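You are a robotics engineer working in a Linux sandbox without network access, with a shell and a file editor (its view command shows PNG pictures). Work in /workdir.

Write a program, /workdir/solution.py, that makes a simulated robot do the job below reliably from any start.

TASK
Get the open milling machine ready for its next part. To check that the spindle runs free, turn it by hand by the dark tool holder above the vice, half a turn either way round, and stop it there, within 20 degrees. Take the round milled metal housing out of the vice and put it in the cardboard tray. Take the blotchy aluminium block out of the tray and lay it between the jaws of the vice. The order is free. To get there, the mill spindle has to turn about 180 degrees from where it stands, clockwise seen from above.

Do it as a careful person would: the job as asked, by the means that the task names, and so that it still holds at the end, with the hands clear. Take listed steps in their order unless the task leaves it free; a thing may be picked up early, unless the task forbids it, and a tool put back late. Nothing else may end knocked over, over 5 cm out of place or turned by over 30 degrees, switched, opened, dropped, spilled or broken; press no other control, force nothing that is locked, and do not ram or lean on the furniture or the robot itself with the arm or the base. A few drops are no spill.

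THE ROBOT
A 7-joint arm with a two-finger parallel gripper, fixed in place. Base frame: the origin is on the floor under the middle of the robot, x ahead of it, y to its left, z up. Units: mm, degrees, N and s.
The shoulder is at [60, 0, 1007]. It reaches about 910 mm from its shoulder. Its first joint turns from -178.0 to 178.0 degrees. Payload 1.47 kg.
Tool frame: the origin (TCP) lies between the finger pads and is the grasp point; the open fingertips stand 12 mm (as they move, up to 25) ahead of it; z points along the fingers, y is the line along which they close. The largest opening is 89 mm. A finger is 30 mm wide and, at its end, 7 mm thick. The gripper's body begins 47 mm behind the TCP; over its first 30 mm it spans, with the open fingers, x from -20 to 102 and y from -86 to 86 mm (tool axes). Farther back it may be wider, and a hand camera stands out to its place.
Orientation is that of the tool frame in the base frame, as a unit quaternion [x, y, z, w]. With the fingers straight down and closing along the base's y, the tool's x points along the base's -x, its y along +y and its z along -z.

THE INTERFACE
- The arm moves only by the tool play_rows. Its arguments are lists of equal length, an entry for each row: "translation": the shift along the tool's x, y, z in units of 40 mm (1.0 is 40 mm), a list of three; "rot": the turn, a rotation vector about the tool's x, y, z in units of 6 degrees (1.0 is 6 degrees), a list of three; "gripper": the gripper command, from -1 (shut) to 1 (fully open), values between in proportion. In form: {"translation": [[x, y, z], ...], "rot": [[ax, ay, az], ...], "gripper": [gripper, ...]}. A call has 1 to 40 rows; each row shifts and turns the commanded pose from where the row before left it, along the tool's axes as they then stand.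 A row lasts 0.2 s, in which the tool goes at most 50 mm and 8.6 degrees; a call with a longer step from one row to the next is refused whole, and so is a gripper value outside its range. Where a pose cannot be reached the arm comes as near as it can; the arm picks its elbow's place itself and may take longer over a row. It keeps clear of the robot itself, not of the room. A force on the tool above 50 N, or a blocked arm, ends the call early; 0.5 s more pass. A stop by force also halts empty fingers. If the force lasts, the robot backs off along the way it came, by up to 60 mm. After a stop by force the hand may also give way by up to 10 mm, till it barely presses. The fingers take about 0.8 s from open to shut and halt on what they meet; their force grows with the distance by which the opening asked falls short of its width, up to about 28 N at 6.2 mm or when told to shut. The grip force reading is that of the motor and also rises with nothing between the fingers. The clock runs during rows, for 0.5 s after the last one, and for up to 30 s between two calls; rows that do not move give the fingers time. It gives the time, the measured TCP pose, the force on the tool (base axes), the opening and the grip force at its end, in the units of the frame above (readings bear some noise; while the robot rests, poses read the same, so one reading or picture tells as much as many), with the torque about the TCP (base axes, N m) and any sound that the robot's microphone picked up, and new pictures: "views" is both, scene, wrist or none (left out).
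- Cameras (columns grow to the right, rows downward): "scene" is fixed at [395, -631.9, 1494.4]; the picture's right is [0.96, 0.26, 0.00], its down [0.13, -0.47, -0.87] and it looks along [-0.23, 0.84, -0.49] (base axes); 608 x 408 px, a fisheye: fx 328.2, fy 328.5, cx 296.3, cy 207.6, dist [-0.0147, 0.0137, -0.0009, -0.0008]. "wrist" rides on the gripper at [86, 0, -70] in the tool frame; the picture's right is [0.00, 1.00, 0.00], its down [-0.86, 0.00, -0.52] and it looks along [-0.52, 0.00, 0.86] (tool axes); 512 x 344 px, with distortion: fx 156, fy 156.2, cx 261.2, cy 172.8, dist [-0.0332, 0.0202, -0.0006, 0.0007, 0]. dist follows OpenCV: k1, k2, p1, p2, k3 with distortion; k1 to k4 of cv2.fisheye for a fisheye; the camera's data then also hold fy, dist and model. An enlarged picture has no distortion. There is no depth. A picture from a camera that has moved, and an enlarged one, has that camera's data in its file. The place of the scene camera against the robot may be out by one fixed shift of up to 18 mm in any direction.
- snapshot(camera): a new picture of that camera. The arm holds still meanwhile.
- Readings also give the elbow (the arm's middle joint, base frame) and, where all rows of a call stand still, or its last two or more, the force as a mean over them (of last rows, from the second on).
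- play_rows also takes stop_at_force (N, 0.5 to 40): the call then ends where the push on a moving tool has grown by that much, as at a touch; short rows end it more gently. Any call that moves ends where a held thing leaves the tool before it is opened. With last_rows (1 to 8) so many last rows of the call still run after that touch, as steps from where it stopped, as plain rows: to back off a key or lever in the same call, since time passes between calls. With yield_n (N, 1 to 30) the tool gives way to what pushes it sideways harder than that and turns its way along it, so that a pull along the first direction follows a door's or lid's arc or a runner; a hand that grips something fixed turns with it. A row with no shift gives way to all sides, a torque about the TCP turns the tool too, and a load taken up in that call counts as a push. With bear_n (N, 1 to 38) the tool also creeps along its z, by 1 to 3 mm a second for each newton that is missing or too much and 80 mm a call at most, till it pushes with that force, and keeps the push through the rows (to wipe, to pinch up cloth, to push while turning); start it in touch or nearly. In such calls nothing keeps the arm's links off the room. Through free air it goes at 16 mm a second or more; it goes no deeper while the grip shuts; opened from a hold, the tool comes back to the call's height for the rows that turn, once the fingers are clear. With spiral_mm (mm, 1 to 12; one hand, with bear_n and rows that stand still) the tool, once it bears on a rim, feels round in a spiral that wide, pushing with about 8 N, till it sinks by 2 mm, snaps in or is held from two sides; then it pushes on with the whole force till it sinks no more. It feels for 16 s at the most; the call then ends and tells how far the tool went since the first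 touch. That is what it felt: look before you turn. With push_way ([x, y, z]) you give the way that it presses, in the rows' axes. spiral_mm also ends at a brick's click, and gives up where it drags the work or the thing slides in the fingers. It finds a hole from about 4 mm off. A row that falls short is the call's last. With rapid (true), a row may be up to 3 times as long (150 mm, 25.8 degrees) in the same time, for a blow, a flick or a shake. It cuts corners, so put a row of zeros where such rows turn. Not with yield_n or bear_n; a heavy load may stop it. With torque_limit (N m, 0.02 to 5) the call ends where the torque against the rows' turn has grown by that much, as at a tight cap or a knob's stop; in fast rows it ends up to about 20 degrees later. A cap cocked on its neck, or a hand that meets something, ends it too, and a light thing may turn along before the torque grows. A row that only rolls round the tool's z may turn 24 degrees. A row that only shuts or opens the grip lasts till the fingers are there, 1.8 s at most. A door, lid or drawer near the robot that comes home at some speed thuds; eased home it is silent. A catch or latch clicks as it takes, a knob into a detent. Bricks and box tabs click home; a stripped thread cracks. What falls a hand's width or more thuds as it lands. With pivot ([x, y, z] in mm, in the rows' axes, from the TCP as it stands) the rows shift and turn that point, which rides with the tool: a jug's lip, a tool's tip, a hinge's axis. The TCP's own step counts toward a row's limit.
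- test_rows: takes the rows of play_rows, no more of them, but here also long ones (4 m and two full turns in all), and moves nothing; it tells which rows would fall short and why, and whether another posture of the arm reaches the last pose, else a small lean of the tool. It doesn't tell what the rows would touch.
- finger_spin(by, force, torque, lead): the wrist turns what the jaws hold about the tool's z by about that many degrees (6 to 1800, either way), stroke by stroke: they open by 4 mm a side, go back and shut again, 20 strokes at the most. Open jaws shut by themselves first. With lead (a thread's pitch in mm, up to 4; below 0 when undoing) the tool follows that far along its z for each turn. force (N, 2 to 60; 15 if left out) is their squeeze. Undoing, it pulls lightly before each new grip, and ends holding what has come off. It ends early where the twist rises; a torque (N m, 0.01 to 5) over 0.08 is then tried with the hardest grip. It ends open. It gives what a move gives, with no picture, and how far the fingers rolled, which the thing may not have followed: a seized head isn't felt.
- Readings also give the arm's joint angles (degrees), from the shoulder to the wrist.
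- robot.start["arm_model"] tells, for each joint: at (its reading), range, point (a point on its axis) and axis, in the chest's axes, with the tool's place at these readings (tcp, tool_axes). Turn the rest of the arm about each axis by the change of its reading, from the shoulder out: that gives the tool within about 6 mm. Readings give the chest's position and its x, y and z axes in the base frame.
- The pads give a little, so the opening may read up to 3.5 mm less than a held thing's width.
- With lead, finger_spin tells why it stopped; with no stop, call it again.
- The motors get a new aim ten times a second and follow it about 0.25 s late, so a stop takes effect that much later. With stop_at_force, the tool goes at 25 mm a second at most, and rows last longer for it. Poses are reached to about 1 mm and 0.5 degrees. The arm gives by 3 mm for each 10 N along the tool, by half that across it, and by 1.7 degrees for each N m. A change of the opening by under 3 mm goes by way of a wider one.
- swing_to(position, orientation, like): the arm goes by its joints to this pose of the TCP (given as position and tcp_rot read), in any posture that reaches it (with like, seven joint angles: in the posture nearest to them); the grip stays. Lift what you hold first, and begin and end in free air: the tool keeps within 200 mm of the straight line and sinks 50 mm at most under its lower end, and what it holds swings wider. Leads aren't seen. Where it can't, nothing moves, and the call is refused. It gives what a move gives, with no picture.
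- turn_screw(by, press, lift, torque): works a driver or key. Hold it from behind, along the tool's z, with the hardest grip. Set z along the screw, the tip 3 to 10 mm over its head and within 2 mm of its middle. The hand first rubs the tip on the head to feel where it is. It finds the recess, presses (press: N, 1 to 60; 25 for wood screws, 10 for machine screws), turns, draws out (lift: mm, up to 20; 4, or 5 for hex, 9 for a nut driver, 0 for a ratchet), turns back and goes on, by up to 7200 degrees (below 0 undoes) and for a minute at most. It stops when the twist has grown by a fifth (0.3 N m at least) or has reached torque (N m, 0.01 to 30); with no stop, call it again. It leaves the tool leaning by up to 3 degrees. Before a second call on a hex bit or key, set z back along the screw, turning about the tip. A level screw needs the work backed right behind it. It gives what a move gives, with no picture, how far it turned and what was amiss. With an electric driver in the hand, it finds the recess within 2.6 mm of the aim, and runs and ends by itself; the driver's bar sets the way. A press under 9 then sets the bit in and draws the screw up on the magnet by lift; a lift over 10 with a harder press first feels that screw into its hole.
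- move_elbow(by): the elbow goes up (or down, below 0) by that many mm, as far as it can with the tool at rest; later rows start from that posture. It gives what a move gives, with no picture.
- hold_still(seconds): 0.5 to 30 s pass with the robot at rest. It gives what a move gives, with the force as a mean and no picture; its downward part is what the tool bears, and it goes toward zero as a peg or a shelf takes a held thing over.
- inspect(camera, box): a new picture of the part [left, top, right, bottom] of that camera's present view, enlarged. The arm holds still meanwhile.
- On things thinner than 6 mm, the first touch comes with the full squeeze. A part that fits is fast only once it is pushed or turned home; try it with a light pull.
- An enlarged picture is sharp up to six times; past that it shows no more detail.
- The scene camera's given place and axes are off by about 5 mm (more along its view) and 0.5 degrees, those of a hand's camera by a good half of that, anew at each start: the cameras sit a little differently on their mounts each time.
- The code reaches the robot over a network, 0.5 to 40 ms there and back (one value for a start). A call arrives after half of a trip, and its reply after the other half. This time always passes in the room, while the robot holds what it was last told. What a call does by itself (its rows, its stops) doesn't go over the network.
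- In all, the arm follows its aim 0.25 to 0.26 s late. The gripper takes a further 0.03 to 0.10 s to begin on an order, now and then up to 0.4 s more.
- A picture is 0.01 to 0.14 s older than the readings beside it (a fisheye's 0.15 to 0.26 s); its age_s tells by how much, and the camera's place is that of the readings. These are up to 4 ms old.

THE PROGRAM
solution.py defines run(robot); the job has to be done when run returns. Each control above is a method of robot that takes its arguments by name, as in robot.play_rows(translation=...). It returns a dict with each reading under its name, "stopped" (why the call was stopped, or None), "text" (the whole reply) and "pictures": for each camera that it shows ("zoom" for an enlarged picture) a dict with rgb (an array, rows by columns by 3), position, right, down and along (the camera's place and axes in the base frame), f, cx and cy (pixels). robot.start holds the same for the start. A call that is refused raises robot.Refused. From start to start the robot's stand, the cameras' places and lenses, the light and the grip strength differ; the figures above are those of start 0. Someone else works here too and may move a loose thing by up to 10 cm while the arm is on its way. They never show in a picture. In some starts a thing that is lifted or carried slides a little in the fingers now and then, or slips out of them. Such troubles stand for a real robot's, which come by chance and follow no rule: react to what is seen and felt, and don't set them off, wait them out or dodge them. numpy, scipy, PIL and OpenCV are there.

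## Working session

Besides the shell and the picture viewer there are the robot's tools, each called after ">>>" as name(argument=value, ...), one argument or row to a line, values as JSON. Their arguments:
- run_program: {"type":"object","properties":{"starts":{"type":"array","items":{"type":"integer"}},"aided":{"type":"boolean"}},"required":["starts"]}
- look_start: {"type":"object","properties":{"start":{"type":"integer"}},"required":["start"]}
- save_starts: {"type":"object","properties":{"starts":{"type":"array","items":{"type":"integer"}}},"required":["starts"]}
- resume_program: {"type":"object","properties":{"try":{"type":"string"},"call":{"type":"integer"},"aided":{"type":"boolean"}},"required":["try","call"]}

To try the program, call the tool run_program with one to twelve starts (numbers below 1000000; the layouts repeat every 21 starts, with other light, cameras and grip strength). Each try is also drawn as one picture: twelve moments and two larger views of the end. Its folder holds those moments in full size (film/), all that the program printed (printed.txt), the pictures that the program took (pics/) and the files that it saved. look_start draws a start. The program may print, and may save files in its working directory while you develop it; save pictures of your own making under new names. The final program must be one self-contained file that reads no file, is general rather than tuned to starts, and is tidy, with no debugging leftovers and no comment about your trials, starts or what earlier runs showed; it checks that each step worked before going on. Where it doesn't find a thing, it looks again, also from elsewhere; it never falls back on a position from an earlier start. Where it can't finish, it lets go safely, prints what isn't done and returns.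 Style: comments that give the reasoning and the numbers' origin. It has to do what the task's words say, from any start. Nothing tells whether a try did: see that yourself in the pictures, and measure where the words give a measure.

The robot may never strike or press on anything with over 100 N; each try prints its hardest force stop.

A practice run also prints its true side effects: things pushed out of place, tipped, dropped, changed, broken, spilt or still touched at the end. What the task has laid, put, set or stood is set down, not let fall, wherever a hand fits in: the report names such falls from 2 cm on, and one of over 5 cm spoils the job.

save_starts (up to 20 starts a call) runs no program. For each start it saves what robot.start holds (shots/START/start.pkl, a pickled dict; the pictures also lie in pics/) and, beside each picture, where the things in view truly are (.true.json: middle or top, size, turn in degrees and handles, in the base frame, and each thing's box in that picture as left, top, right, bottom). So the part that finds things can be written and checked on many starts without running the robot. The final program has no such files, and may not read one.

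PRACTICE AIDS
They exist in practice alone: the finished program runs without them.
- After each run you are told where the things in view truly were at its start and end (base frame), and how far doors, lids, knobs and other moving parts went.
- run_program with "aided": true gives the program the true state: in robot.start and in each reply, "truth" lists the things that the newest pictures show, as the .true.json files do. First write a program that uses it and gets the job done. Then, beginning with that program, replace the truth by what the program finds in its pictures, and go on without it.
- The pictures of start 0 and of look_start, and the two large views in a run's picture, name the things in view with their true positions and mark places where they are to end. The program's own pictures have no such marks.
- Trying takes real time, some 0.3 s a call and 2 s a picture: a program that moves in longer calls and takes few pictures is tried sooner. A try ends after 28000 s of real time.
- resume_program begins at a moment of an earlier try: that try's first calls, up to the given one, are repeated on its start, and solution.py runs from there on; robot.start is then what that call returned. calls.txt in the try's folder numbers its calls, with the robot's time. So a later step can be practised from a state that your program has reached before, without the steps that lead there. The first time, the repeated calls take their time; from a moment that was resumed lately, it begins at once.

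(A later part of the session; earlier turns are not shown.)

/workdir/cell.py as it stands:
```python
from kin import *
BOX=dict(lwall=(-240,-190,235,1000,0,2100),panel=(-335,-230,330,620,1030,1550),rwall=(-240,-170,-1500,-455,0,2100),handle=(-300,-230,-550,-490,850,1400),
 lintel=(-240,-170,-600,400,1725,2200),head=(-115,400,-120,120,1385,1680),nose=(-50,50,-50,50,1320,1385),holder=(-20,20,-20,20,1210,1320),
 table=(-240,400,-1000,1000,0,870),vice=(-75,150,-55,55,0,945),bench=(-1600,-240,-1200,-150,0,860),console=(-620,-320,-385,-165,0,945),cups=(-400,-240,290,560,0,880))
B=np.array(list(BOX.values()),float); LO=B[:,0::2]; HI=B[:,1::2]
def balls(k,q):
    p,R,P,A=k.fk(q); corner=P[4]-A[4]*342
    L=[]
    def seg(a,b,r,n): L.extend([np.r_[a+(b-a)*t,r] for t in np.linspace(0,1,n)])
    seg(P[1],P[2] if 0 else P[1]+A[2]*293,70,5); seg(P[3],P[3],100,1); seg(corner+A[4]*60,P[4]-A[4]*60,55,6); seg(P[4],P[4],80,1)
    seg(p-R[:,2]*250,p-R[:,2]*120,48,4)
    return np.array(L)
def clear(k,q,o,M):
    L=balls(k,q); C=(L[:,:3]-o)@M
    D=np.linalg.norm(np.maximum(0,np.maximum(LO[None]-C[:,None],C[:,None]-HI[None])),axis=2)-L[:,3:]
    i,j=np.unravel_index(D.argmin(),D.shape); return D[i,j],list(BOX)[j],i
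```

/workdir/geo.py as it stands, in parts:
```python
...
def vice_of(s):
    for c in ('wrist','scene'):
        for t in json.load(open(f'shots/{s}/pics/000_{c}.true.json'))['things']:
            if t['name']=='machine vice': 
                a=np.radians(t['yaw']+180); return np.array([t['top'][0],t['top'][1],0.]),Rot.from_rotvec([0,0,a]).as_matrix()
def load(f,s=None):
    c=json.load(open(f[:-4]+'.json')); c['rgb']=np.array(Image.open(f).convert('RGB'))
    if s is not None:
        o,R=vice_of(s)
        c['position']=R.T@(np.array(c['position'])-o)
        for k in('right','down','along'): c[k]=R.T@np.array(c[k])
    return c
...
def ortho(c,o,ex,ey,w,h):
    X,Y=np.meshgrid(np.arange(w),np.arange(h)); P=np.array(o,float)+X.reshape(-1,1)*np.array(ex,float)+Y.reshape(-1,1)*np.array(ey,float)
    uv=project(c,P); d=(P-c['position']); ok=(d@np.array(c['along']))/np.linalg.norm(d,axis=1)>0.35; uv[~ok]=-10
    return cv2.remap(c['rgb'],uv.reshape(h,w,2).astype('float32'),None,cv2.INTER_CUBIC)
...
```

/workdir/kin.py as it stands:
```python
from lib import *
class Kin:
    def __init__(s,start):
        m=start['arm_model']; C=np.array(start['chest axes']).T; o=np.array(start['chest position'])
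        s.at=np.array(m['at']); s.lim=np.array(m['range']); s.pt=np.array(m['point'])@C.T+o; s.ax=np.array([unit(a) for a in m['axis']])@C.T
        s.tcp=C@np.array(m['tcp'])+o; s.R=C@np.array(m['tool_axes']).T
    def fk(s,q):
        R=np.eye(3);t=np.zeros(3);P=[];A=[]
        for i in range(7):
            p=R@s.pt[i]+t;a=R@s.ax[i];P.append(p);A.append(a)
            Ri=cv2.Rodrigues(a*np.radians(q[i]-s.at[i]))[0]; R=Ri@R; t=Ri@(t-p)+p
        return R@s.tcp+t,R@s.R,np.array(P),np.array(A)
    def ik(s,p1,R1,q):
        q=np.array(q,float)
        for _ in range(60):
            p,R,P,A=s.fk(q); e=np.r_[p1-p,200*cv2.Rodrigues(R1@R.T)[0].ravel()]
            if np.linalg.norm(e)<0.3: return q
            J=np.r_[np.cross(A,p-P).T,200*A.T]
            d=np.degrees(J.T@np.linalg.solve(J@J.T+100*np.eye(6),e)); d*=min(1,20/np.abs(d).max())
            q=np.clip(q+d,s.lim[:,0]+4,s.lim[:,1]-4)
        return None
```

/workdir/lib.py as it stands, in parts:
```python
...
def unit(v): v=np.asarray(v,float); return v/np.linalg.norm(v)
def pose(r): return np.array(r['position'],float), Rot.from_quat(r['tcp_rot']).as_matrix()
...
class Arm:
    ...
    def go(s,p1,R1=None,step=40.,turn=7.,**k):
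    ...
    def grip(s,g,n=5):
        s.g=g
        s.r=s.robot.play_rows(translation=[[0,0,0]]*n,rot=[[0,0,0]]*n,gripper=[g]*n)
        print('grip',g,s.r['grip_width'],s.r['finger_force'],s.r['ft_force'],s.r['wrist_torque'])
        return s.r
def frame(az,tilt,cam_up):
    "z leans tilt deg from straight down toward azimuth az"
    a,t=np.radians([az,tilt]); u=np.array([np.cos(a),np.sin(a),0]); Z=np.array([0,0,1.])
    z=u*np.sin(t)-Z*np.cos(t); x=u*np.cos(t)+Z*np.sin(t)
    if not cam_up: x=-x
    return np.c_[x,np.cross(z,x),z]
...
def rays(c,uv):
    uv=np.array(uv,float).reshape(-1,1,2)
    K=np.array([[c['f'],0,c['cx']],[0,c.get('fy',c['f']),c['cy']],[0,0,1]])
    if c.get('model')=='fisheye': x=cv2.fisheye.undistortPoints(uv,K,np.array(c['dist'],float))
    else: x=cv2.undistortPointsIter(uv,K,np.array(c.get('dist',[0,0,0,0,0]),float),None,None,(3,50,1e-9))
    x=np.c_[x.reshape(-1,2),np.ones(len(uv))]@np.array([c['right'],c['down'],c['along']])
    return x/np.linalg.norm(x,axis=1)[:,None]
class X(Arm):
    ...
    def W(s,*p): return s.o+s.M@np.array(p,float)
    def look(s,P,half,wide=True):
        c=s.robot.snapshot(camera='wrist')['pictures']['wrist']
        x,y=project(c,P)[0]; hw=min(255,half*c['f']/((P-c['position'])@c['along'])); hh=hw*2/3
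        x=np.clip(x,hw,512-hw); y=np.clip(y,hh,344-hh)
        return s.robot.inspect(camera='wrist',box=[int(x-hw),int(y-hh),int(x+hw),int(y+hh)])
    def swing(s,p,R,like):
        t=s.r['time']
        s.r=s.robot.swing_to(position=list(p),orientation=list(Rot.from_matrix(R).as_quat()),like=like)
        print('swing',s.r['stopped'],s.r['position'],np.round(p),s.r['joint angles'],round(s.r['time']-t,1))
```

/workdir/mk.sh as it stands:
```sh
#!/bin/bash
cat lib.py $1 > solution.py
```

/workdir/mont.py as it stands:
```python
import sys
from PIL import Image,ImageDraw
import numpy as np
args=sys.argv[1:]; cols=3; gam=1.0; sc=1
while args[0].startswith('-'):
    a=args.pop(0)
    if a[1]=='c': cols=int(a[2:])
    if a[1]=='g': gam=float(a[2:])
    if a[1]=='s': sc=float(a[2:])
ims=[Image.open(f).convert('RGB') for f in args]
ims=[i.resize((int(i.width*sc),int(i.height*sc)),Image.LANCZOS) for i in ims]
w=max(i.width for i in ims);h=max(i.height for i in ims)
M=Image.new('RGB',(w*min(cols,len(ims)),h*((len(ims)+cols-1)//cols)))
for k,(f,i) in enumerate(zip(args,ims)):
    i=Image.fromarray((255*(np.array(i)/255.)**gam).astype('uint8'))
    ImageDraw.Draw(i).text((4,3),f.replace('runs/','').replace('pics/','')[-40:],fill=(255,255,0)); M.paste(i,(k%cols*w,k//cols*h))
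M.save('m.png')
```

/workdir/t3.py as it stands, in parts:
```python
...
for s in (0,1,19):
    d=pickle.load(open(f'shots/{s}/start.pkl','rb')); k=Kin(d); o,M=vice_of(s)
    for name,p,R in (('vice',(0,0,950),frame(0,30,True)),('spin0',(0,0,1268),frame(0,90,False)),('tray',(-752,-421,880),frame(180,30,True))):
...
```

View /workdir/m.png

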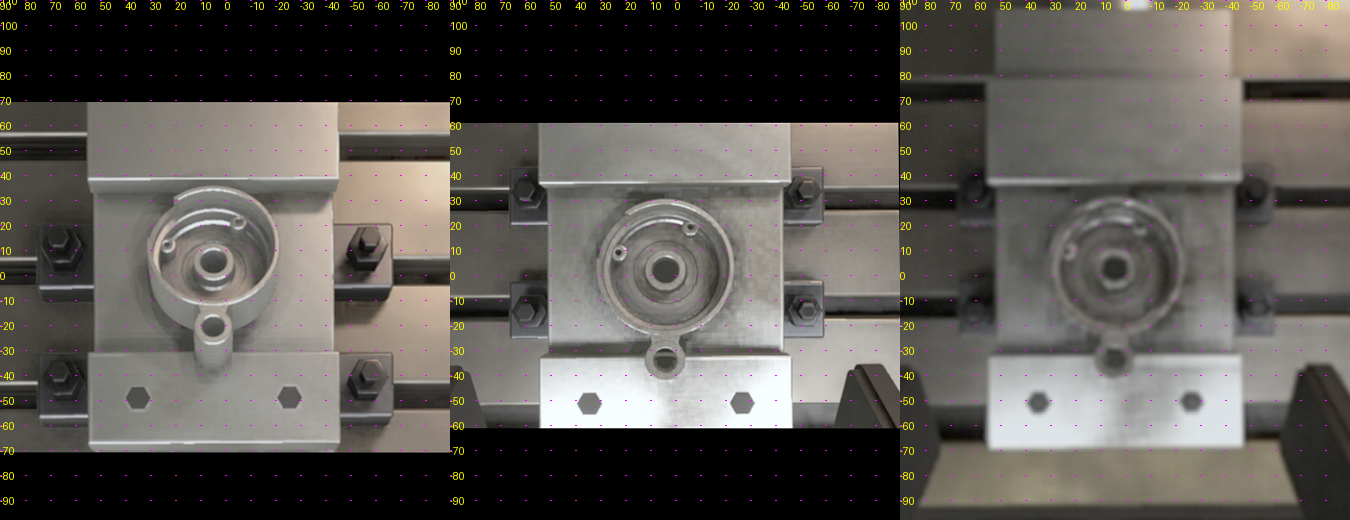

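```bash
cd /workdir; cat > t6.py <<'E'
from geo import *
np.set_printoptions(precision=1,suppress=True,linewidth=200)
S=lambda s:load(f'shots/{s}/pics/000_scene.png',s)
# a vertical edge: intersect the horizontal directions
def vert(obs):
    A=[];b=[]
    for c,uv in obs:
        d=rays(c,[uv])[0]; n=unit([-d[1],d[0]]); A.append(n); b.append(n@c['position'][:2])
    x=np.linalg.lstsq(np.array(A),np.array(b),rcond=None)[0]; return x,np.array(A)@x-b
w=load('runs/008_start2/pics/002_wrist.png',2); w4=load('runs/004_start0/pics/004_wrist.png',0)
print('left jamb outer',vert([(S(8),(143,150)),(S(30),(455,120)),(S(31),(428,80)),(w,(100,196)),(w4,(440,100))]))
print('right door edge',vert([(S(8),(424,150)),(S(26),(313,100)),(S(21),(303,100)),(S(5),(372,100)),(w,(470,155))]))
ims=[ortho(S(s),(-215,700,2000),(0,-3,0),(0,0,-3),450,450) for s in (8,30,26)]
M=np.hstack(ims); M=(255*(M/255.)**.6).astype('uint8'); im=Image.fromarray(M); d=ImageDraw.Draw(im)
for k in range(3):
    for v in range(700,-650,-100):
        d.text((k*450+(700-v)/3,0),str(v//100),fill=(255,255,0))
        for z in range(2000,650,-100):
            x,y=k*450+(700-v)/3,(2000-z)/3; d.ellipse([x-1,y-1,x+1,y+1],fill=(255,0,255))
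            if v==700:d.text((x,y),str(z),fill=(255,255,0))
im.save('m.png')
E
python3 t6.py
cat > t7.py <<'E'
from cell import *
import cell
from geo import *
np.set_printoptions(precision=0,suppress=True,linewidth=200)
rng=np.random.default_rng(0)
for n in ('holder','nose'): i=list(BOX).index(n); LO[i]+=5000; HI[i]+=5000
LO[0,1]=205; HI[2,1]=-425
for s in (0,1,19):
    d=pickle.load(open(f'shots/{s}/start.pkl','rb')); k=Kin(d); o,M=vice_of(s); S=[]
    for _ in range(200):
        q=k.ik(o+M@(0,0,1255),M@frame(10,110,False),rng.uniform(k.lim[:,0],k.lim[:,1])); Q=[q]
        for az in np.linspace(10,-26,7)[1:]:
            if q is not None: q=k.ik(o+M@(0,0,1255),M@frame(az,110,False),q); Q.append(q)
        if q is None: continue
        Q=np.array(Q); c=min(clear(k,q,o,M) for q in Q); m=min((Q-k.lim[:,0]).min(),(k.lim[:,1]-Q).min())
        S.append((min(c[0],3*m),c,m,Q))
    S.sort(key=lambda x:-x[0]); print(s); seen=[]
    for _,c,m,Q in S:
        if all(np.abs(Q[0]-w).max()>50 for w in seen) and len(seen)<7:
            seen.append(Q[0]); print('   ',Q[0],Q[-1],round(c[0]),c[1],int(c[2]),round(m),'elbow',M.T@(k.fk(Q[0])[2][3]-o))
E
python3 t7.py
```

```text
left jamb outer (array([-228.4,  254.1]), array([-23.6,  15.7,   1.5,  -4.8,   9.7]))
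right door edge (array([-172.7, -471.1]), array([  0.3,   3.5,   8. , -12.2,  -2.5]))
0
    [ -63.  -38.   76.  137.  -19.  -83. -124.] [ -43.  -70.   71.  144.   18.  -37. -131.] 24 lwall 9 12 elbow [-417.  154. 1246.]
    [-52.  38. 106. 144. -11. -60. 150.] [-38. -20.  93. 135.  46. -65. 165.] 18 lwall 12 10 elbow [-489. -166. 1248.]
    [ 171.    4. -139.  141.  -21.  -71. -162.] [ 143.   44.  -97.  139.   42.  -50. -171.] 24 lwall 9 4 elbow [-480.   14. 1302.]
    [119. -21. -74. 143. -17. -64. 171.] [120.   6. -58. 132.  44. -74. 153.] 4 lwall 12 4 elbow [-495.  -96. 1285.]
    [ -48.   90.  117.  135. -168.   33.  -94.] [ -37.   73.  118.  144. -168.   93.  -93.] -13 console 5 6 elbow [-488. -288. 1032.]
    [138. -61. -68. 145.   1. -59. 119.] [169. -26. -93. 128.  34. -91. 127.] -20 lwall 12 4 elbow [-457. -237. 1167.]
    [ 132.   83. -119.  144.  170.   69.   94.] [ 134.   91. -115.  125.  164.   11.   96.] -53 lwall 11 5 elbow [-458.  292. 1069.]
1
    [ 129.   -8. -110.  133.  -39.  -70. -159.] [ 131.   28.  -99.  140.   22.  -61. -168.] 14 lwall 9 7 elbow [-475.   44. 1295.]
    [117. -37. -84. 138. -36. -54. 171.] [120.  -1. -73. 137.  27. -71. 160.] 12 lwall 12 4 elbow [-522.  -73. 1244.]
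    [-63.  37.  96. 138. -36. -54. 171.] [-60.   1. 107. 137.  27. -71. 160.] 12 lwall 12 4 elbow [-522.  -72. 1244.]
    [ -58.   11.   78.  134.  -39.  -68. -163.] [ -51.  -36.   79.  141.   19.  -58. -159.] 8 lwall 9 12 elbow [-482.   29. 1292.]
    [ 122.  -87.  -65.  125. -171.   15.  -87.] [ 125.  -74.  -62.  143. -168.   73.  -88.] -1 console 5 4 elbow [-535. -187. 1044.]
    [ -58.   87.  115.  125. -171.   15.  -87.] [ -55.   74.  118.  143. -168.   73.  -88.] -1 console 5 4 elbow [-535. -187. 1044.]
    [129. -81. -64. 143.   4. -41. 102.] [154. -59. -74. 131.  14. -91. 100.] -38 lwall 12 4 elbow [-502. -181. 1078.]
19
    [  94.   34.  -52.   98.  -31.  -81. -124.] [ 127.   28.  -61.  117.   14.  -59. -166.] 14 lwall 9 9 elbow [-415.  162. 1230.]
    [ -89.  -32.  134.   99.  -33.  -80. -127.] [ -57.  -24.  126.  117.   15.  -60. -171.] 17 lwall 9 4 elbow [-423.  154. 1236.]
    [  2.  55.  82. 111. -50. -39. 171.] [ 28.  32.  67. 114.  13. -69. 138.] -11 lwall 12 4 elbow [-548.  -52. 1168.]
    [ 10.  96. 125. 117.  33. -29.  56.] [ 35.  97. 125. 112.  -6. -74.  58.] -41 lwall 12 18 elbow [-518.  -93. 1009.]
    [ -94. -105.   39.   99.   33.  -80.  -39.] [ -72. -112.   34.  117.  -14.  -59.  -33.] -46 lwall 6 4 elbow [-320.  135.  969.]
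    [  92.   98. -131.   97.   26.  -84.  -48.] [ 114.  108. -138.  118.  -13.  -58.  -42.] -47 lwall 6 10 elbow [-314.  163.  998.]
```

View /workdir/m.png

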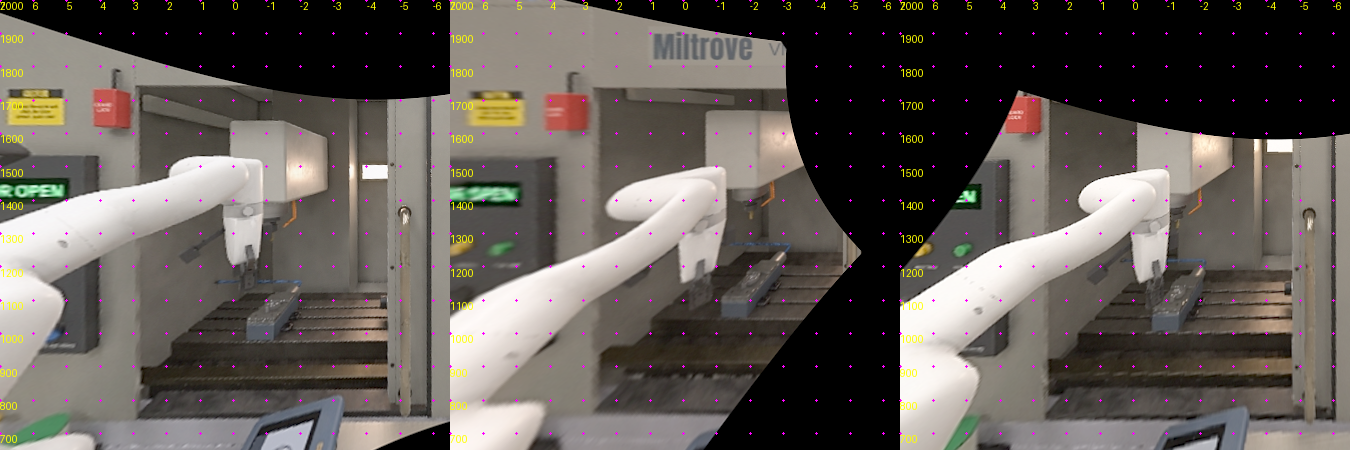

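```bash
cd /workdir; sed -i 's/lwall=(-240,-190,235/lwall=(-240,-190,250/' cell.py; cat > t7.py <<'E'
from cell import *
import cell
from geo import *
np.set_printoptions(precision=0,suppress=True,linewidth=200)
rng=np.random.default_rng(0)
for n in ('holder','nose'): i=list(BOX).index(n); LO[i]+=5000; HI[i]+=5000
for s in (0,1,19):
  d=pickle.load(open(f'shots/{s}/start.pkl','rb')); k=Kin(d); o,M=vice_of(s); A=np.degrees(np.arctan2(M[1,0],M[0,0]))
  for tilt in (115,):
   for q0 in ([A,0,0,130,0,-60,0],[A+30,-30,-40,130,0,-60,0],[A-30,-30,40,130,0,-60,0]):
    q=q0;Q=[]
    for az in np.linspace(18,-27,7):
        if q is not None: q=k.ik(o+M@(0,0,1255),M@frame(az,tilt,True),q); Q.append(q)
    if q is None: print('none');continue
    Q=np.array(Q); c=min(clear(k,q,o,M) for q in Q); m=min((Q-k.lim[:,0]).min(),(k.lim[:,1]-Q).min())
    print(s,tilt,Q[0],Q[-1],round(c[0]),c[1],int(c[2]),round(m),'elbow',M.T@(k.fk(Q[0])[2][3]-o))
E
python3 t7.py
cat > e3.py <<'E'
def run(robot):
    a=X(robot); W=a.W; az=a.az; look=a.look; swing=a.swing
    a.grip(0.3)
    swing(W(-220,0,1150),frame(az,45,True),[az,-20,0,130,0,30,0])
    R=frame(az,115,True); S=W(0,0,1255)
    swing(S-R[:,2]*90,R,[az,-10,0,140,0,-60,0])
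    look(S,90)
    a.go(S-R[:,2]*45,R)
    look(S,70); look(W(0,0,1222),30)
    robot.snapshot(camera='scene')
    a.go(S-R[:,2]*5,R,step=10,stop_at_force=10)
    look(S,70)
    def stroke(by):
        p,R=pose(a.r); n=int(np.ceil(abs(by)/4)); rv=R.T@[0,0,by/n/6]
        a.r=robot.play_rows(translation=[[0,0,0]]*n,rot=[list(rv)]*n,gripper=[a.g]*n,pivot=list(R.T@(S-p)),views='wrist')
        p1,R1=pose(a.r)
        print('stroke',by,a.r['stopped'],np.round(Rot.from_matrix(R1@R.T).as_rotvec(degrees=True),1),np.round(R1.T@(S-p1),1),a.r['joint angles'],a.r['ft_force'],a.r['wrist_torque'],a.r['grip_width'],[t['now'] for t in a.r['truth'] if t['name']=='mill spindle'])
    stroke(10)
    for i in range(5):
        a.grip(-1); look(W(0,0,1222),30)
        stroke(-36); look(W(0,0,1222),30)
        a.grip(0.2)
        stroke(36)
    stroke(-10)
    a.go(S-R[:,2]*45,R)
    look(W(0,0,1222),30)
E
./mk.sh e3.py
```

```text
0 115 [ 37.   4.  -8. 135. -30. -80.  22.] [ 55.   7.   8. 130.  40. -83. -29.] 52 lwall 12 12 elbow [-447.  -10. 1296.]
0 115 [ 96.  12. -71. 134. -28. -85.  32.] [122.  14. -64. 132.  43. -76. -18.] 64 lwall 12 10 elbow [-431.   35. 1291.]
0 115 [ 13.   4.  17. 136. -31. -79.  20.] [ 31.   9.  33. 130.  38. -86. -32.] 49 lwall 12 9 elbow [-449.  -17. 1296.]
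1 115 [ 29.  11. -16. 125. -42. -86.  34.] [ 47.   4.  -2. 135.  25. -78. -17.] 65 lwall 12 9 elbow [-419.   63. 1284.]
1 115 [ 132.  -25. -109.  128.  -50.  -70.   15.] [ 157.  -14. -106.  134.   22.  -83.  -31.] 50 lwall 12 12 elbow [-474.  -32. 1266.]
1 115 [ 11.  11.   3. 125. -44. -83.  31.] [ 29.   5.  17. 135.  25. -79. -19.] 63 lwall 12 12 elbow [-427.   50. 1285.]
19 115 [ 65.  33. -14.  90. -43. -81.  47.] [ 89.  21. -13. 113.  16. -69.  -8.] 71 lwall 9 14 elbow [-430.   94. 1224.]
none
19 115 [ 50.  33.   8.  92. -50. -75.  40.] [ 70.  21.  11. 113.  14. -71. -16.] 67 lwall 12 20 elbow [-452.   65. 1226.]
```

>>> run_program(
  starts=[2],
  aided=true,
)

```text
start 2: the program crashed; ended at 5 s after 3 calls; force stops 0; side effects: none; picture: runs/009_start2/film.png
truly, at the start (base frame, mm): mill spindle middle [467.0, 325.0, 1273.0], turned to 0.0 degrees (shut 0.0, open 360.0); milled metal housing middle [462.0, 320.0, 944.0], turned -135.0 degrees; cardboard tray middle [253.0, -526.0, 886.0], turned -136.0 degrees; tarnished aluminium block middle [233.0, -505.0, 873.0], turned -135.0 degrees; machine vice top [467.0, 325.0, 930.0], turned -135.0 degrees; screen console middle [327.0, -201.0, 902.0], turned -135.0 degrees; console run button middle [311.0, -325.0, 940.0], slid to -0.0 (shut 0.0, open 2.0); braided console lead middle [178.0, -187.0, 845.0]
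truly, at the end (base frame, mm): mill spindle middle [467.0, 325.0, 1273.0], turned to 0.0 degrees (shut 0.0, open 360.0); milled metal housing middle [462.0, 320.0, 944.0], turned -135.0 degrees; cardboard tray middle [253.0, -526.0, 886.0], turned -136.0 degrees; tarnished aluminium block middle [233.0, -505.0, 873.0], turned -135.0 degrees; machine vice top [467.0, 325.0, 930.0], turned -135.0 degrees; vice jaw middle [505.0, 364.0, 935.0], slid to 0.0 (shut 0.0, open 19.0); cycle start button middle [-18.0, 407.0, 1290.0], slid to -0.0 (shut 0.0, open 4.0)
truly, parts that move: mill spindle turns from 0 (shut) to 360 (open) degrees: 0 at the start, 0 to 0 on the way, 0 at the end; console run button slides from 0 (shut) to 2 (open) mm: -0 at the start, -0 to -0 on the way, -0 at the end; vice jaw slides from 0 (shut) to 19 (open) mm: 0 at the start, 0 to 0 on the way, 0 at the end; vice valve turns from 0 (shut) to 90 (open) degrees: 0 at the start, 0 to 0 on the way, 0 at the end; cycle start button slides from 0 (shut) to 4 (open) mm: -0 at the start, -0 to -0 on the way, -0 at the end
grip 0.3 58.1 0.2 [0.2, -0.6, 0.3] [-0.04, 0.02, 0.01]
swing None [311.6, 169.6, 1149.3] [ 311.  169. 1150.] [23.7, -68.4, 0.9, 152.4, 18.8, 54.6, -25.9] 3.3
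Traceback (most recent call last):
  File "solution.py", line 71, in run
    swing(S-R[:,2]*90,R,[az,-10,0,140,0,-60,0])
    ~~~~~^^^^^^^^^^^^^^^^^^^^^^^^^^^^^^^^^^^^^^
  File "solution.py", line 64, in swing
    s.r=s.robot.swing_to(position=list(p),orientation=list(Rot.from_matrix(R).as_quat()),like=like)
        ~~~~~~~~~~~~~~~~^^^^^^^^^^^^^^^^^^^^^^^^^^^^^^^^^^^^^^^^^^^^^^^^^^^^^^^^^^^^^^^^^^^^^^^^^^^
Refused: it found no way there; nothing moved
```

```bash
cd /workdir; cat > t7.py <<'E'
from cell import *
import cell
from geo import *
np.set_printoptions(precision=0,suppress=True,linewidth=200)
for n in ('holder','nose'): i=list(BOX).index(n); LO[i]+=5000; HI[i]+=5000
for s in (0,1):
  d=pickle.load(open(f'shots/{s}/start.pkl','rb')); k=Kin(d); o,M=vice_of(s); A=np.degrees(np.arctan2(M[1,0],M[0,0]))
  for p,az,tilt in (((0,0,1255),0,110),((-45,0,1240),0,110),((-45,0,1255),0,105),((-90,0,1230),0,100),((-90,0,1255),0,90),((-120,0,1230),0,90),((-150,0,1180),0,70),((-150,0,1100),0,40),((0,0,1255),15,110),((0,0,1255),-25,110)):
    q=k.ik(o+M@p,M@frame(az,tilt,True),[A,-10,0,140,0,-40,0])
    print(s,p,az,tilt,q,q is not None and clear(k,q,o,M)[:2])
E
python3 t7.py
sed -i 's/R=frame(az,115,True)/R=frame(az,110,True)/; s/swing(S-R\[:,2\]\*90,R,/swing(W(-90,0,1245),frame(az,95,True),/' e3.py; ./mk.sh e3.py
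```

```text
0 (0, 0, 1255) 0 110 [ 45.  -5.  -1. 143.  -2. -68.   1.] (np.float64(112.83359334142199), 'console')
0 (-45, 0, 1240) 0 110 [ 45. -11.  -1. 153.  -2. -72.   1.] (np.float64(112.83359334142199), 'console')
0 (-45, 0, 1255) 0 105 [ 45. -19.  -1. 153.  -2. -59.   1.] (np.float64(112.83359334142199), 'console')
0 (-90, 0, 1230) 0 100 [ 45. -32.  -2. 164.  -3. -52.   1.] (np.float64(112.83359334142199), 'console')
0 (-90, 0, 1255) 0 90 [ 45. -43.  -2. 159.  -3. -26.   1.] (np.float64(112.83359334142199), 'console')
0 (-120, 0, 1230) 0 90 [ 45. -50.  -2. 166.  -3. -26.   1.] (np.float64(112.83359334142199), 'console')
0 (-150, 0, 1180) 0 70 [ 46. -64.  -2. 165.  -2.   9.   0.] (np.float64(112.83359334142199), 'console')
0 (-150, 0, 1100) 0 40 [ 46. -52.  -2. 153.  -1.  39.  -0.] (np.float64(112.83359334142199), 'console')
0 (0, 0, 1255) 15 110 [ 45.  -2. -15. 138. -30. -72.  21.] (np.float64(112.83359334142199), 'console')
0 (0, 0, 1255) -25 110 [ 45.   3.  20. 132.  42. -77. -31.] (np.float64(47.19955995926148), 'lwall')
1 (0, 0, 1255) 0 110 [ 40.  -1. -17. 138. -22. -70.  16.] (np.float64(123.09627394745712), 'head')
1 (-45, 0, 1240) 0 110 [ 39.  -7. -19. 148. -25. -74.  14.] (np.float64(134.64661005226657), 'console')
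1 (-45, 0, 1255) 0 105 [ 40. -14. -21. 147. -29. -62.  16.] (np.float64(119.57037811682997), 'head')
1 (-90, 0, 1230) 0 100 [ 40. -25. -26. 157. -37. -55.  16.] (np.float64(142.89338982365214), 'console')
1 (-90, 0, 1255) 0 90 [ 52. -41. -33. 152. -44. -26.  20.] (np.float64(113.02726885686494), 'head')
1 (-120, 0, 1230) 0 90 [ 50. -47. -35. 159. -47. -26.  18.] (np.float64(151.1496041969182), 'head')
1 (-150, 0, 1180) 0 70 [ 58. -67. -34. 160. -36.  14.   6.] (np.float64(172.71898908351474), 'head')
1 (-150, 0, 1100) 0 40 [ 56. -53. -27. 149. -19.  41.  -3.] (np.float64(162.37392158505276), 'head')
1 (0, 0, 1255) 15 110 [ 39.   7. -27. 128. -44. -79.  35.] (np.float64(123.04256872268775), 'head')
1 (0, 0, 1255) -25 110 [ 38.  -1.   7. 138.  25. -71. -18.] (np.float64(61.93726978439389), 'lwall')
```

>>> run_program(
  starts=[2],
  aided=true,
)

```text
start 2: the program ran to its end; ended at 60 s after 59 calls; force stops 0; side effects: none; picture: runs/010_start2/film.png
truly, at the start (base frame, mm): mill spindle middle [467.0, 325.0, 1273.0], turned to 0.0 degrees (shut 0.0, open 360.0); milled metal housing middle [462.0, 320.0, 944.0], turned -135.0 degrees; cardboard tray middle [253.0, -526.0, 886.0], turned -136.0 degrees; tarnished aluminium block middle [233.0, -505.0, 873.0], turned -135.0 degrees; machine vice top [467.0, 325.0, 930.0], turned -135.0 degrees; screen console middle [327.0, -201.0, 902.0], turned -135.0 degrees; console run button middle [311.0, -325.0, 940.0], slid to -0.0 (shut 0.0, open 2.0); braided console lead middle [178.0, -187.0, 845.0]
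truly, at the end (base frame, mm): mill spindle middle [467.0, 325.0, 1271.0], turned to 160.3 degrees (shut 0.0, open 360.0); milled metal housing middle [462.0, 320.0, 944.0], turned -135.0 degrees; cardboard tray middle [253.0, -526.0, 886.0], turned -136.0 degrees; tarnished aluminium block middle [233.0, -505.0, 873.0], turned -135.0 degrees; machine vice top [467.0, 325.0, 930.0], turned -135.0 degrees; spindle head middle [560.0, 418.0, 1505.0], slid to 1.3 (shut 0.0, open 250.0); vice jaw middle [505.0, 364.0, 935.0], slid to 0.0 (shut 0.0, open 19.0)
truly, parts that move: mill spindle turns from 0 (shut) to 360 (open) degrees: 0 at the start, -0.1 to 160.3 on the way, 160.3 at the end; console run button slides from 0 (shut) to 2 (open) mm: -0 at the start, -0 to -0 on the way, -0 at the end; vice jaw slides from 0 (shut) to 19 (open) mm: 0 at the start, 0 to 0 on the way, 0 at the end; vice valve turns from 0 (shut) to 90 (open) degrees: 0 at the start, 0 to 0 on the way, 0 at the end; cycle start button slides from 0 (shut) to 4 (open) mm: -0 at the start, -0 to -0 on the way, -0 at the end; spindle head slides from 0 (shut) to 250 (open) mm: 0 at the start, 0 to 1.3 on the way, 1.3 at the end
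2  0.4 10.4] [ 1.   0.9 16.9] [2.0, -31.2, 23.5, 142.9, 149.6, 57.0, -137.5] [-1.7, 0.3, 0.2] [-0.01, 0.03, -0.02] 58.0 [0.0]
grip -1 39.5 22.8 [-2.8, 0.4, -0.3] [0.04, 0.0, 0.02]
stroke -36 None [  0.3   0.  -17.5] [ 1.6  0.6 16.7] [-16.0, -45.4, 46.6, 141.5, 175.1, 42.8, -141.1] [-2.8, 1.9, -0.1] [-0.08, 0.12, 0.11] 39.5 [17.2]
grip 0.2 52.7 0.0 [-0.2, 0.0, 0.0] [-0.01, 0.03, -0.05]
stroke 36 None [-0.4  0.  35.5] [ 0.6  4.1 18.5] [-17.1, -24.7, 30.0, 139.6, 131.1, 81.8, -122.9] [-8.7, -2.6, -0.7] [0.01, -0.03, -0.29] 51.9 [17.2]
grip -1 39.7 22.7 [-4.6, -3.6, -0.4] [0.03, -0.06, 0.0]
stroke -36 None [  0.3  -0.  -36. ] [ 0.5  0.2 19.3] [-15.3, -45.7, 46.0, 141.8, 175.1, 42.5, -141.4] [-5.7, -4.9, 0.1] [-0.09, -0.26, 0.01] 39.7 [52.9]
grip 0.2 53.1 0.0 [0.5, 0.8, 0.1] [-0.01, 0.0, 0.02]
stroke 36 None [ 0.2  0.  35.7] [ 0.3  4.1 18.4] [-16.4, -24.3, 29.3, 139.5, 131.0, 81.8, -123.0] [-12.0, -2.6, -1.7] [0.07, -0.04, -0.38] 51.4 [52.8]
grip -1 40.0 22.7 [-3.9, -2.0, 0.5] [-0.02, -0.02, 0.05]
stroke -36 None [  0.    0.1 -36.3] [-0.1  0.3 19. ] [-14.6, -45.2, 45.5, 141.6, 175.1, 42.1, -142.1] [-3.9, -3.5, 0.1] [0.01, -0.14, -0.03] 40.0 [88.6]
grip 0.2 53.0 0.1 [-1.0, -0.4, 0.0] [0.01, 0.03, -0.01]
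stroke 36 None [-0.   0.2 35.7] [ 0.9  3.8 18.3] [-15.4, -24.2, 28.6, 139.5, 130.7, 81.2, -123.1] [-11.2, -3.0, -1.3] [-0.03, -0.05, -0.35] 51.6 [88.5]
grip -1 39.7 23.1 [-4.1, -4.1, 0.6] [-0.01, -0.03, 0.02]
stroke -36 None [ -0.1  -0.  -35.7] [ 0.7  0.4 19.3] [-14.9, -45.4, 45.7, 141.8, 174.6, 42.5, -141.3] [-5.9, -3.3, -0.3] [-0.17, -0.07, -0.04] 39.7 [124.3]
grip 0.2 53.1 0.0 [-0.4, 0.1, -0.6] [0.03, -0.01, -0.04]
stroke 36 None [ 0.2 -0.2 35. ] [ 0.5  3.7 19.4] [-16.2, -24.5, 29.3, 139.8, 131.3, 81.6, -123.4] [-14.1, -4.5, -0.7] [0.08, 0.01, -0.43] 51.6 [124.3]
grip -1 39.7 22.9 [-6.2, -4.5, 0.7] [0.06, -0.01, 0.07]
stroke -36 None [  0.1  -0.  -35.9] [ 0.8  0.2 19.3] [-15.2, -45.4, 45.9, 142.0, 174.9, 43.2, -141.5] [-3.7, -4.5, 0.8] [-0.02, -0.03, -0.08] 39.7 [160.3]
grip 0.2 53.2 0.0 [-0.2, -0.4, 0.7] [0.01, 0.01, 0.0]
stroke 36 None [-0.1  0.1 35.4] [ 0.9  4.1 18.5] [-16.3, -24.3, 29.5, 139.6, 131.2, 81.8, -123.3] [-10.4, -3.0, -0.5] [0.03, -0.07, -0.34] 51.9 [160.3]
stroke -10 None [ 0.1  0.3 -9.2] [ 0.6  2.3 15.4] [-14.1, -30.7, 32.1, 142.4, 141.0, 71.5, -125.8] [-2.6, 1.8, 0.0] [-0.02, -0.05, 0.03] 52.4 [160.3]
go [ 437.  295. 1240.] err [ 2.2 -3.4 -1.4] 0.7 None [-10.8, -46.6, 38.2, 148.7, 163.2, 50.8, -134.4] [-116.5, 65.9, 1239.5] [-0.2, 0.2, -0.5]
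```

```bash
cd /workdir; head -8 runs/010_start2/printed.txt; P=runs/010_start2/pics; ls $P/*.png | xargs -n1 basename | tr '\n' ' '; python3 mont.py -c3 $(ls $P/*zoom.png | head -4) $(ls $P/*scene.png | tail -1) $(ls $P/*wrist.png | sed -n '6p')
```

```text
grip 0.3 58.1 0.2 [0.2, -0.6, 0.3] [-0.04, 0.02, 0.01]
swing None [311.6, 169.6, 1149.3] [ 311.  169. 1150.] [23.7, -68.4, 0.9, 152.4, 18.8, 54.6, -25.9] 3.3
swing None [403.7, 261.5, 1244.5] [ 403.  261. 1245.] [16.6, -48.8, 16.7, 145.7, 135.7, 23.0, -123.6] 3.0
go [ 437.  295. 1240.] err [-1.7 -0.6  1.2] 0.4 None [3.3, -40.8, 27.2, 147.9, 163.6, 47.3, -145.2] [-97.7, 13.7, 1258.6] [-0.5, 0.1, 0.7]
go [ 464.  322. 1253.] err [-8.5 -7.6 -3.2] 0.5 stopped in row 5: the force on the tool changed by as much as was asked; the commanded pose now lies on the row's line, as far along as the tool got [1.1, -35.0, 29.8, 142.5, 164.9, 47.5, -147.2] [-72.1, 24.1, 1272.0] [-2.6, -0.1, 0.3]
stroke 10 None [-0.2  0.4 10.4] [ 1.   0.9 16.9] [2.0, -31.2, 23.5, 142.9, 149.6, 57.0, -137.5] [-1.7, 0.3, 0.2] [-0.01, 0.03, -0.02] 58.0 [0.0]
grip -1 39.5 22.8 [-2.8, 0.4, -0.3] [0.04, 0.0, 0.02]
stroke -36 None [  0.3   0.  -17.5] [ 1.6  0.6 16.7] [-16.0, -45.4, 46.6, 141.5, 175.1, 42.8, -141.1] [-2.8, 1.9, -0.1] [-0.08, 0.12, 0.11] 39.5 [17.2]
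000_scene.png 000_wrist.png 005_wrist.png 006_zoom.png 008_wrist.png 009_zoom.png 010_wrist.png 011_zoom.png 012_scene.png 014_wrist.png 015_zoom.png 016_wrist.png 019_wrist.png 020_zoom.png 021_wrist.png 022_wrist.png 023_zoom.png 025_wrist.png 028_wrist.png 029_zoom.png 030_wrist.png 031_wrist.png 032_zoom.png 035_wrist.png 037_wrist.png 038_zoom.png 039_wrist.png 041_wrist.png 042_zoom.png 044_wrist.png 047_wrist.png 048_zoom.png 049_wrist.png 050_wrist.png 051_zoom.png 053_wrist.png 056_wrist.png 057_zoom.png 058_wrist.png 059_wrist.png 060_zoom.png 063_wrist.png 064_wrist.png 066_wrist.png 067_zoom.png 
```

View /workdir/m.png

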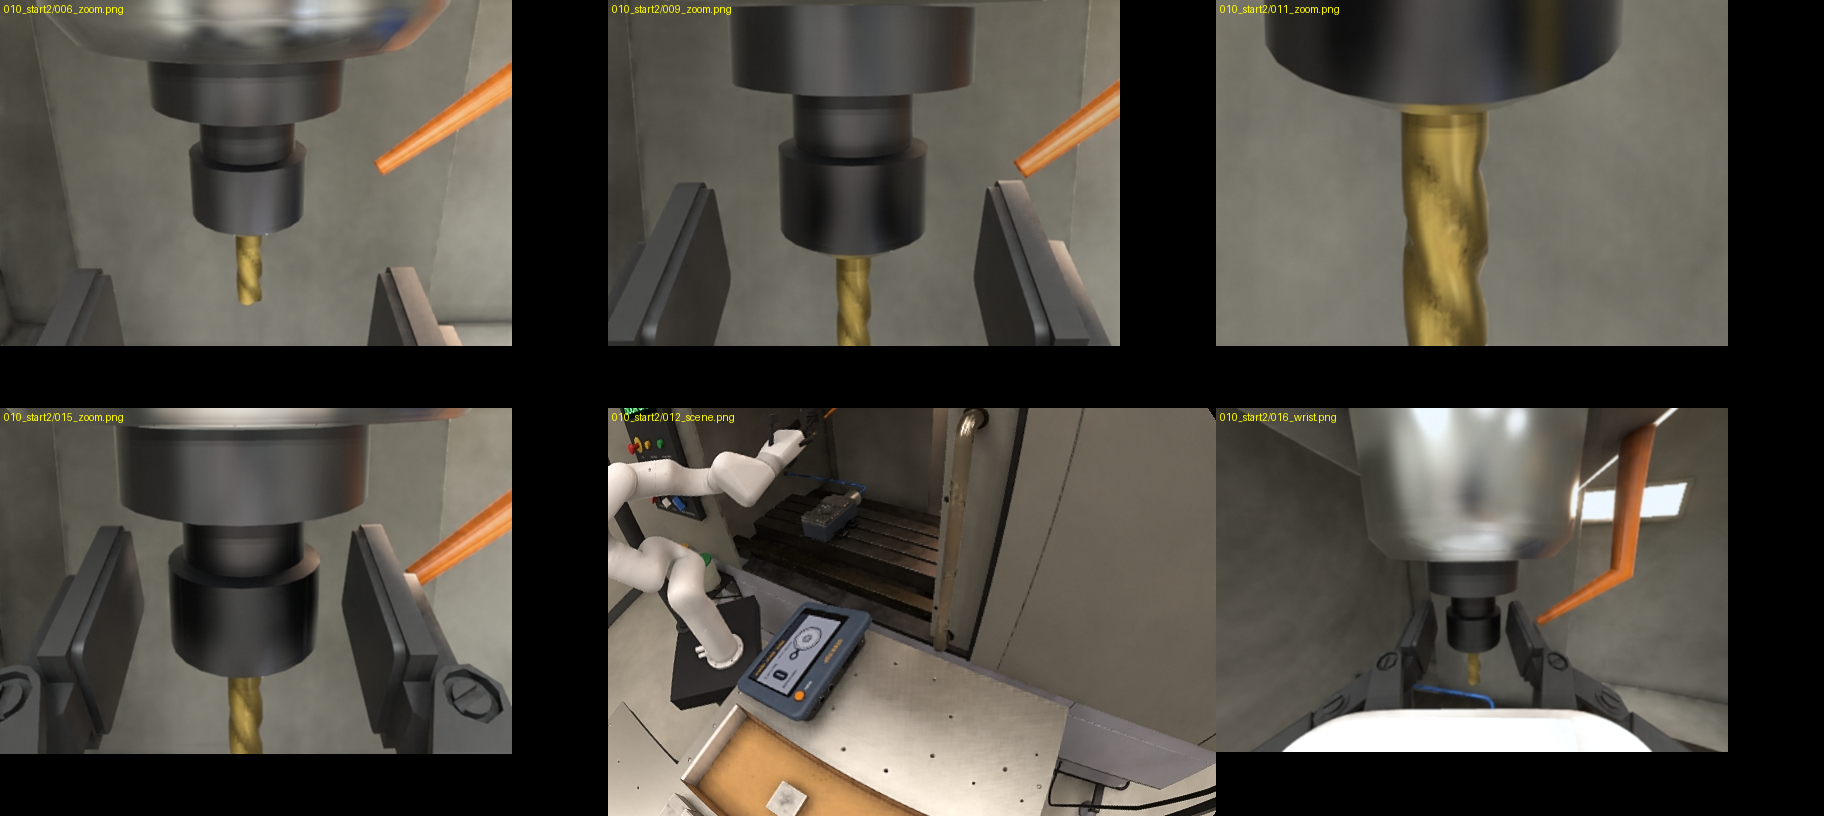

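```bash
cd /workdir; cat > e4.py <<'E'
PICS=False
Z=np.array([0,0,1.])
def tip(w): return 12+np.sqrt(55**2-(35.5-(89-w)/2)**2)-42
def run(robot):
    a=X(robot); W=a.W; az=a.az
    def look(P,h):
        if PICS: a.look(P,h)
    def truth(n):
        r=robot.snapshot(camera='wrist'); T={t['name']:t for t in r['truth']}
        for m in ('milled metal housing','tarnished aluminium block','cardboard tray'):
            if m in T:
                t=T[m]; print('   T',m[-7:],np.round(a.M.T@(t['centre']-a.o)),round(t['yaw']-az),t['tilt'],'in hand',np.round(pose(a.r)[1].T@(t['centre']-pose(a.r)[0])), 'w',a.r['grip_width'],'t',a.r['time'])
        return T.get(n)
    a.r=robot.move_elbow(by=200); print(a.r['joint angles'])
    p,R=pose(a.r); q7=a.r['joint angles'][6]
    yaw=np.degrees(np.arctan2(R[1,0],R[0,0])); d=(az-yaw)%360
    if q7<0: d-=360
    print('turn',d)
    p1=W(-220,0,1150)
    a.go((p+p1)/2,frame(yaw+d/2,0,True)); a.go(p1,frame(az,20,True))
    a.r=robot.move_elbow(by=200); print(a.r['joint angles'])
    a.go(W(-120,0,1030),frame(az,30,True))
    a.grip(47/44.5-1)
    a.go(W(-120,0,1130),frame(az,65,True))
    a.go(W(-80,0,1225),frame(az,100,True))
    R=frame(az-9,110,True); S=W(0,0,1255)
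    a.go(S-R[:,2]*50,R)
    a.go(S-R[:,2]*14,R,step=10,stop_at_force=10)
    def stroke(by):
        p,R=pose(a.r); n=int(np.ceil(abs(by)/4)); rv=R.T@[0,0,by/n/6]
        a.r=robot.play_rows(translation=[[0,0,0]]*n,rot=[list(rv)]*n,gripper=[a.g]*n,pivot=list(R.T@(S-p)))
        p1,R1=pose(a.r)
        print('stroke',by,a.r['stopped'],np.round(Rot.from_matrix(R1@R.T).as_rotvec(degrees=True),1),np.round(R1.T@(S-p1),1),a.r['joint angles'],a.r['ft_force'],a.r['wrist_torque'],a.r['grip_width'])
    stroke(15)
    for i in range(6):
        a.grip(-1); stroke(-30); a.grip(47/44.5-1); stroke(30 if i<5 else 15)
    a.go(S-R[:,2]*50,R)
    a.go(W(-80,0,1225),frame(az,100,True))
    a.go(W(-120,0,1130),frame(az,65,True))
    a.g=1
    a.go(W(-40,0,1020),frame(az,30,True))
    t=truth('milled metal housing'); c=np.array(t['centre'])+a.M@[7,0,0]
    R=frame(az,30,True); g=np.array([c[0],c[1],930+3+tip(51)*.866+7.5])-a.M@[3,0,0]
    a.g=70/44.5-1
    a.go(g+Z*40,R); truth(''); a.go(g,R,step=10,stop_at_force=8); a.grip(-1); truth('')
    a.go(g+Z*50,R); truth('')
    def carry(back):
        path=[(W(-90,-130,1020),az-20),(W(-280,-300,1020),az-50),(W(-500,-400,1020),az-80),(W(-750,-420,980),az-90)]
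        if back: path=path[::-1][1:]+[(W(-3,0,1000),az)]
        for p,h in path:
            a.go(p,frame(h,30,True)); print('   w',a.r['grip_width'],a.r['finger_force'])
            if a.r['stopped']: truth('')
    carry(False); truth('')
    R=frame(az-90,21,True)
    a.go(W(-750,-560,920),R); a.go(W(-750,-560,880),R,step=10,stop_at_force=4); truth(''); a.grip(70/44.5-1); a.go(W(-750,-560,960),R)
    a.g=1
    a.go(W(-750,-400,960),frame(az-90,30,True))
    t=truth('tarnished aluminium block'); c=np.array(t['centre']); h=az-90+(t['yaw']-az+90)%180-90
    R=frame(h,30,True); g=np.array([c[0],c[1],863+2.5+tip(64)*.866+7.5])-R[:,2]*[1,1,0]*5
    a.g=82/44.5-1
    a.go(g+Z*40,R); truth(''); a.go(g,R,step=10,stop_at_force=8); a.grip(-1); truth('')
    a.go(g+Z*90,R); truth('')
    carry(True); truth('')
    R=frame(az,30,True)
    a.go(W(-2.5,0,975),R); a.go(W(-2.5,0,950),R,step=10,stop_at_force=4); truth(''); a.grip(82/44.5-1); a.go(W(-10,0,1010),R); truth('')
    a.go(W(-220,0,1100),R)
E
./mk.sh e4.py
```

```text
(no output)
```

>>> run_program(
  starts=[1],
  aided=true,
)

```text
start 1: the program ran to its end; ended at 113 s after 78 calls; force stops 0; side effects: none; picture: runs/011_start1/film.png
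truly, at the start (base frame, mm): mill spindle middle [502.0, 290.0, 1273.0], turned to 0.0 degrees (shut 0.0, open 360.0); milled metal housing middle [497.0, 285.0, 944.0], turned -135.0 degrees; cardboard tray middle [289.0, -561.0, 886.0], turned -136.0 degrees; tarnished aluminium block middle [268.0, -540.0, 873.0], turned -135.0 degrees; machine vice top [502.0, 290.0, 930.0], turned -135.0 degrees; spindle head middle [595.0, 383.0, 1506.0], slid to 0.0 (shut 0.0, open 250.0)
truly, at the end (base frame, mm): mill spindle middle [502.0, 290.0, 1272.0], turned to 171.8 degrees (shut 0.0, open 360.0); milled metal housing middle [361.0, -629.0, 871.0], turned 135.0 degrees; cardboard tray middle [289.0, -561.0, 886.0], turned -136.0 degrees; tarnished aluminium block middle [503.0, 289.0, 940.0], turned -45.0 degrees; machine vice top [502.0, 290.0, 930.0], turned -135.0 degrees; vice jaw middle [541.0, 329.0, 935.0], slid to 0.0 (shut 0.0, open 19.0); vice valve middle [14.0, 368.0, 1070.0], turned to 0.0 degrees (shut 0.0, open 90.0); screen console middle [362.0, -237.0, 902.0], turned -135.0 degrees; cycle start button middle [18.0, 371.0, 1290.0], slid to -0.0 (shut 0.0, open 4.0)
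truly, parts that move: mill spindle turns from 0 (shut) to 360 (open) degrees: 0 at the start, 0 to 171.8 on the way, 171.8 at the end; spindle head slides from 0 (shut) to 250 (open) mm: 0 at the start, 0 to 1 on the way, 1 at the end; vice jaw slides from 0 (shut) to 19 (open) mm: 0 at the start, 0 to 0 on the way, 0 at the end; console run button slides from 0 (shut) to 2 (open) mm: -0 at the start, -0 to -0 on the way, -0 at the end; vice valve turns from 0 (shut) to 90 (open) degrees: 0 at the start, 0 to 0 on the way, 0 at the end; cycle start button slides from 0 (shut) to 4 (open) mm: -0 at the start, -0 to -0 on the way, -0 at the end
181 0 in hand [26. -0. 20.] w 64.0 t 97.2
go [ 266. -538.  980.] err [-0.5  0.2 -0.2] 0.3 None [-87.5, 4.2, 15.9, 120.2, 24.3, 31.0, -45.3] [75.8, -72.8, 1295.0] [-0.7, -0.6, -2.1]
   T housing [-750. -550.  871.] 90 0 in hand [ 59.  -2. 160.] w 64.0 t 98.4
   T m block [-752. -421.  962.] -180 0 in hand [-6. -0. 17.] w 64.0 t 98.4
   T rd tray [-752. -451.  886.] -181 0 in hand [-19.   0.  98.] w 64.0 t 98.4
go [ 431. -346. 1020.] err [ 1.4 -1.1 -1.1] 0.3 None [-78.1, -14.8, 32.8, 132.6, 23.5, 32.0, -25.9] [83.4, 36.2, 1300.6] [-0.4, 1.1, -3.1]
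   w 64.0 27.9
go [ 516. -120. 1020.] err [-0.  -0.7  1.6] 0.2 None [-58.6, -25.7, 38.9, 137.5, 37.7, 38.4, -38.2] [39.1, 95.1, 1288.1] [0.4, -0.4, -1.7]
   w 64.0 27.4
go [ 530.  134. 1020.] err [-2.4  1.1  0. ] 0.2 None [-40.0, -26.6, 49.9, 134.4, 43.5, 40.3, -41.5] [9.3, 96.5, 1282.8] [0.2, 0.0, -1.1]
   w 64.0 27.5
go [ 500.  288. 1000.] err [0.7 1.  0.6] 0.3 None [-36.8, -18.6, 65.1, 129.1, 43.0, 35.5, -44.1] [28.8, 81.2, 1293.4] [-0.1, 0.7, -1.6]
   w 64.0 28.0
   T housing [-750. -550.  871.] 90 0 in hand [-713.  548. -264.] w 64.0 t 105.6
   T m block [  1.   1. 983.] -90 0 in hand [-7. -1. 16.] w 64.0 t 105.6
   T rd tray [-752. -451.  886.] -181 0 in hand [-708.  449. -278.] w 64.0 t 105.6
go [500. 288. 975.] err [-0.2  0.4  0.9] 0.3 None [-38.0, -15.1, 68.3, 131.3, 42.3, 30.6, -44.4] [44.9, 75.0, 1295.2] [0.4, 0.0, -1.9]
go [500. 288. 950.] err [ 0.5 -1.7  7.5] 0.3 stopped in row 3: the force on the tool changed by as much as was asked; the commanded pose now lies on the row's line, as far along as the tool got [-39.7, -12.1, 71.3, 133.2, 40.7, 25.9, -43.6] [59.2, 67.5, 1297.4] [-0.4, 0.2, 0.3]
   T housing [-750. -550.  871.] 90 0 in hand [-688.  551. -297.] w 64.0 t 108.0
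   T m block [ -1.  -2. 940.] -90 0 in hand [-6.  1. 16.] w 64.0 t 108.0
   T rd tray [-752. -451.  886.] -181 0 in hand [-683.  452. -312.] w 64.0 t 108.0
grip 0.8426966292134832 82.2 0.0 [-0.4, -0.2, -0.2] [0.0, 0.0, 0.0]
go [ 495.  283. 1010.] err [-0.  -0.6  0.3] 0.2 None [-33.2, -20.6, 60.4, 129.5, 43.4, 38.0, -44.5] [18.6, 79.5, 1292.8] [-0.1, -0.2, -0.8]
   T housing [-750. -550.  871.] 90 0 in hand [-711.  548. -250.] w 82.2 t 111.0
   T m block [ -0.  -1. 940.] -90 0 in hand [-26.   1.  66.] w 82.2 t 111.0
   T rd tray [-752. -451.  886.] -181 0 in hand [-706.  449. -264.] w 82.2 t 111.0
go [ 346.  134. 1100.] err [-0.2  0.5 -0.6] 0.4 None [-15.0, -58.7, 17.4, 145.3, 38.8, 73.0, -53.6] [-152.2, 73.4, 1202.7] [-0.2, 0.4, 0.2]
```

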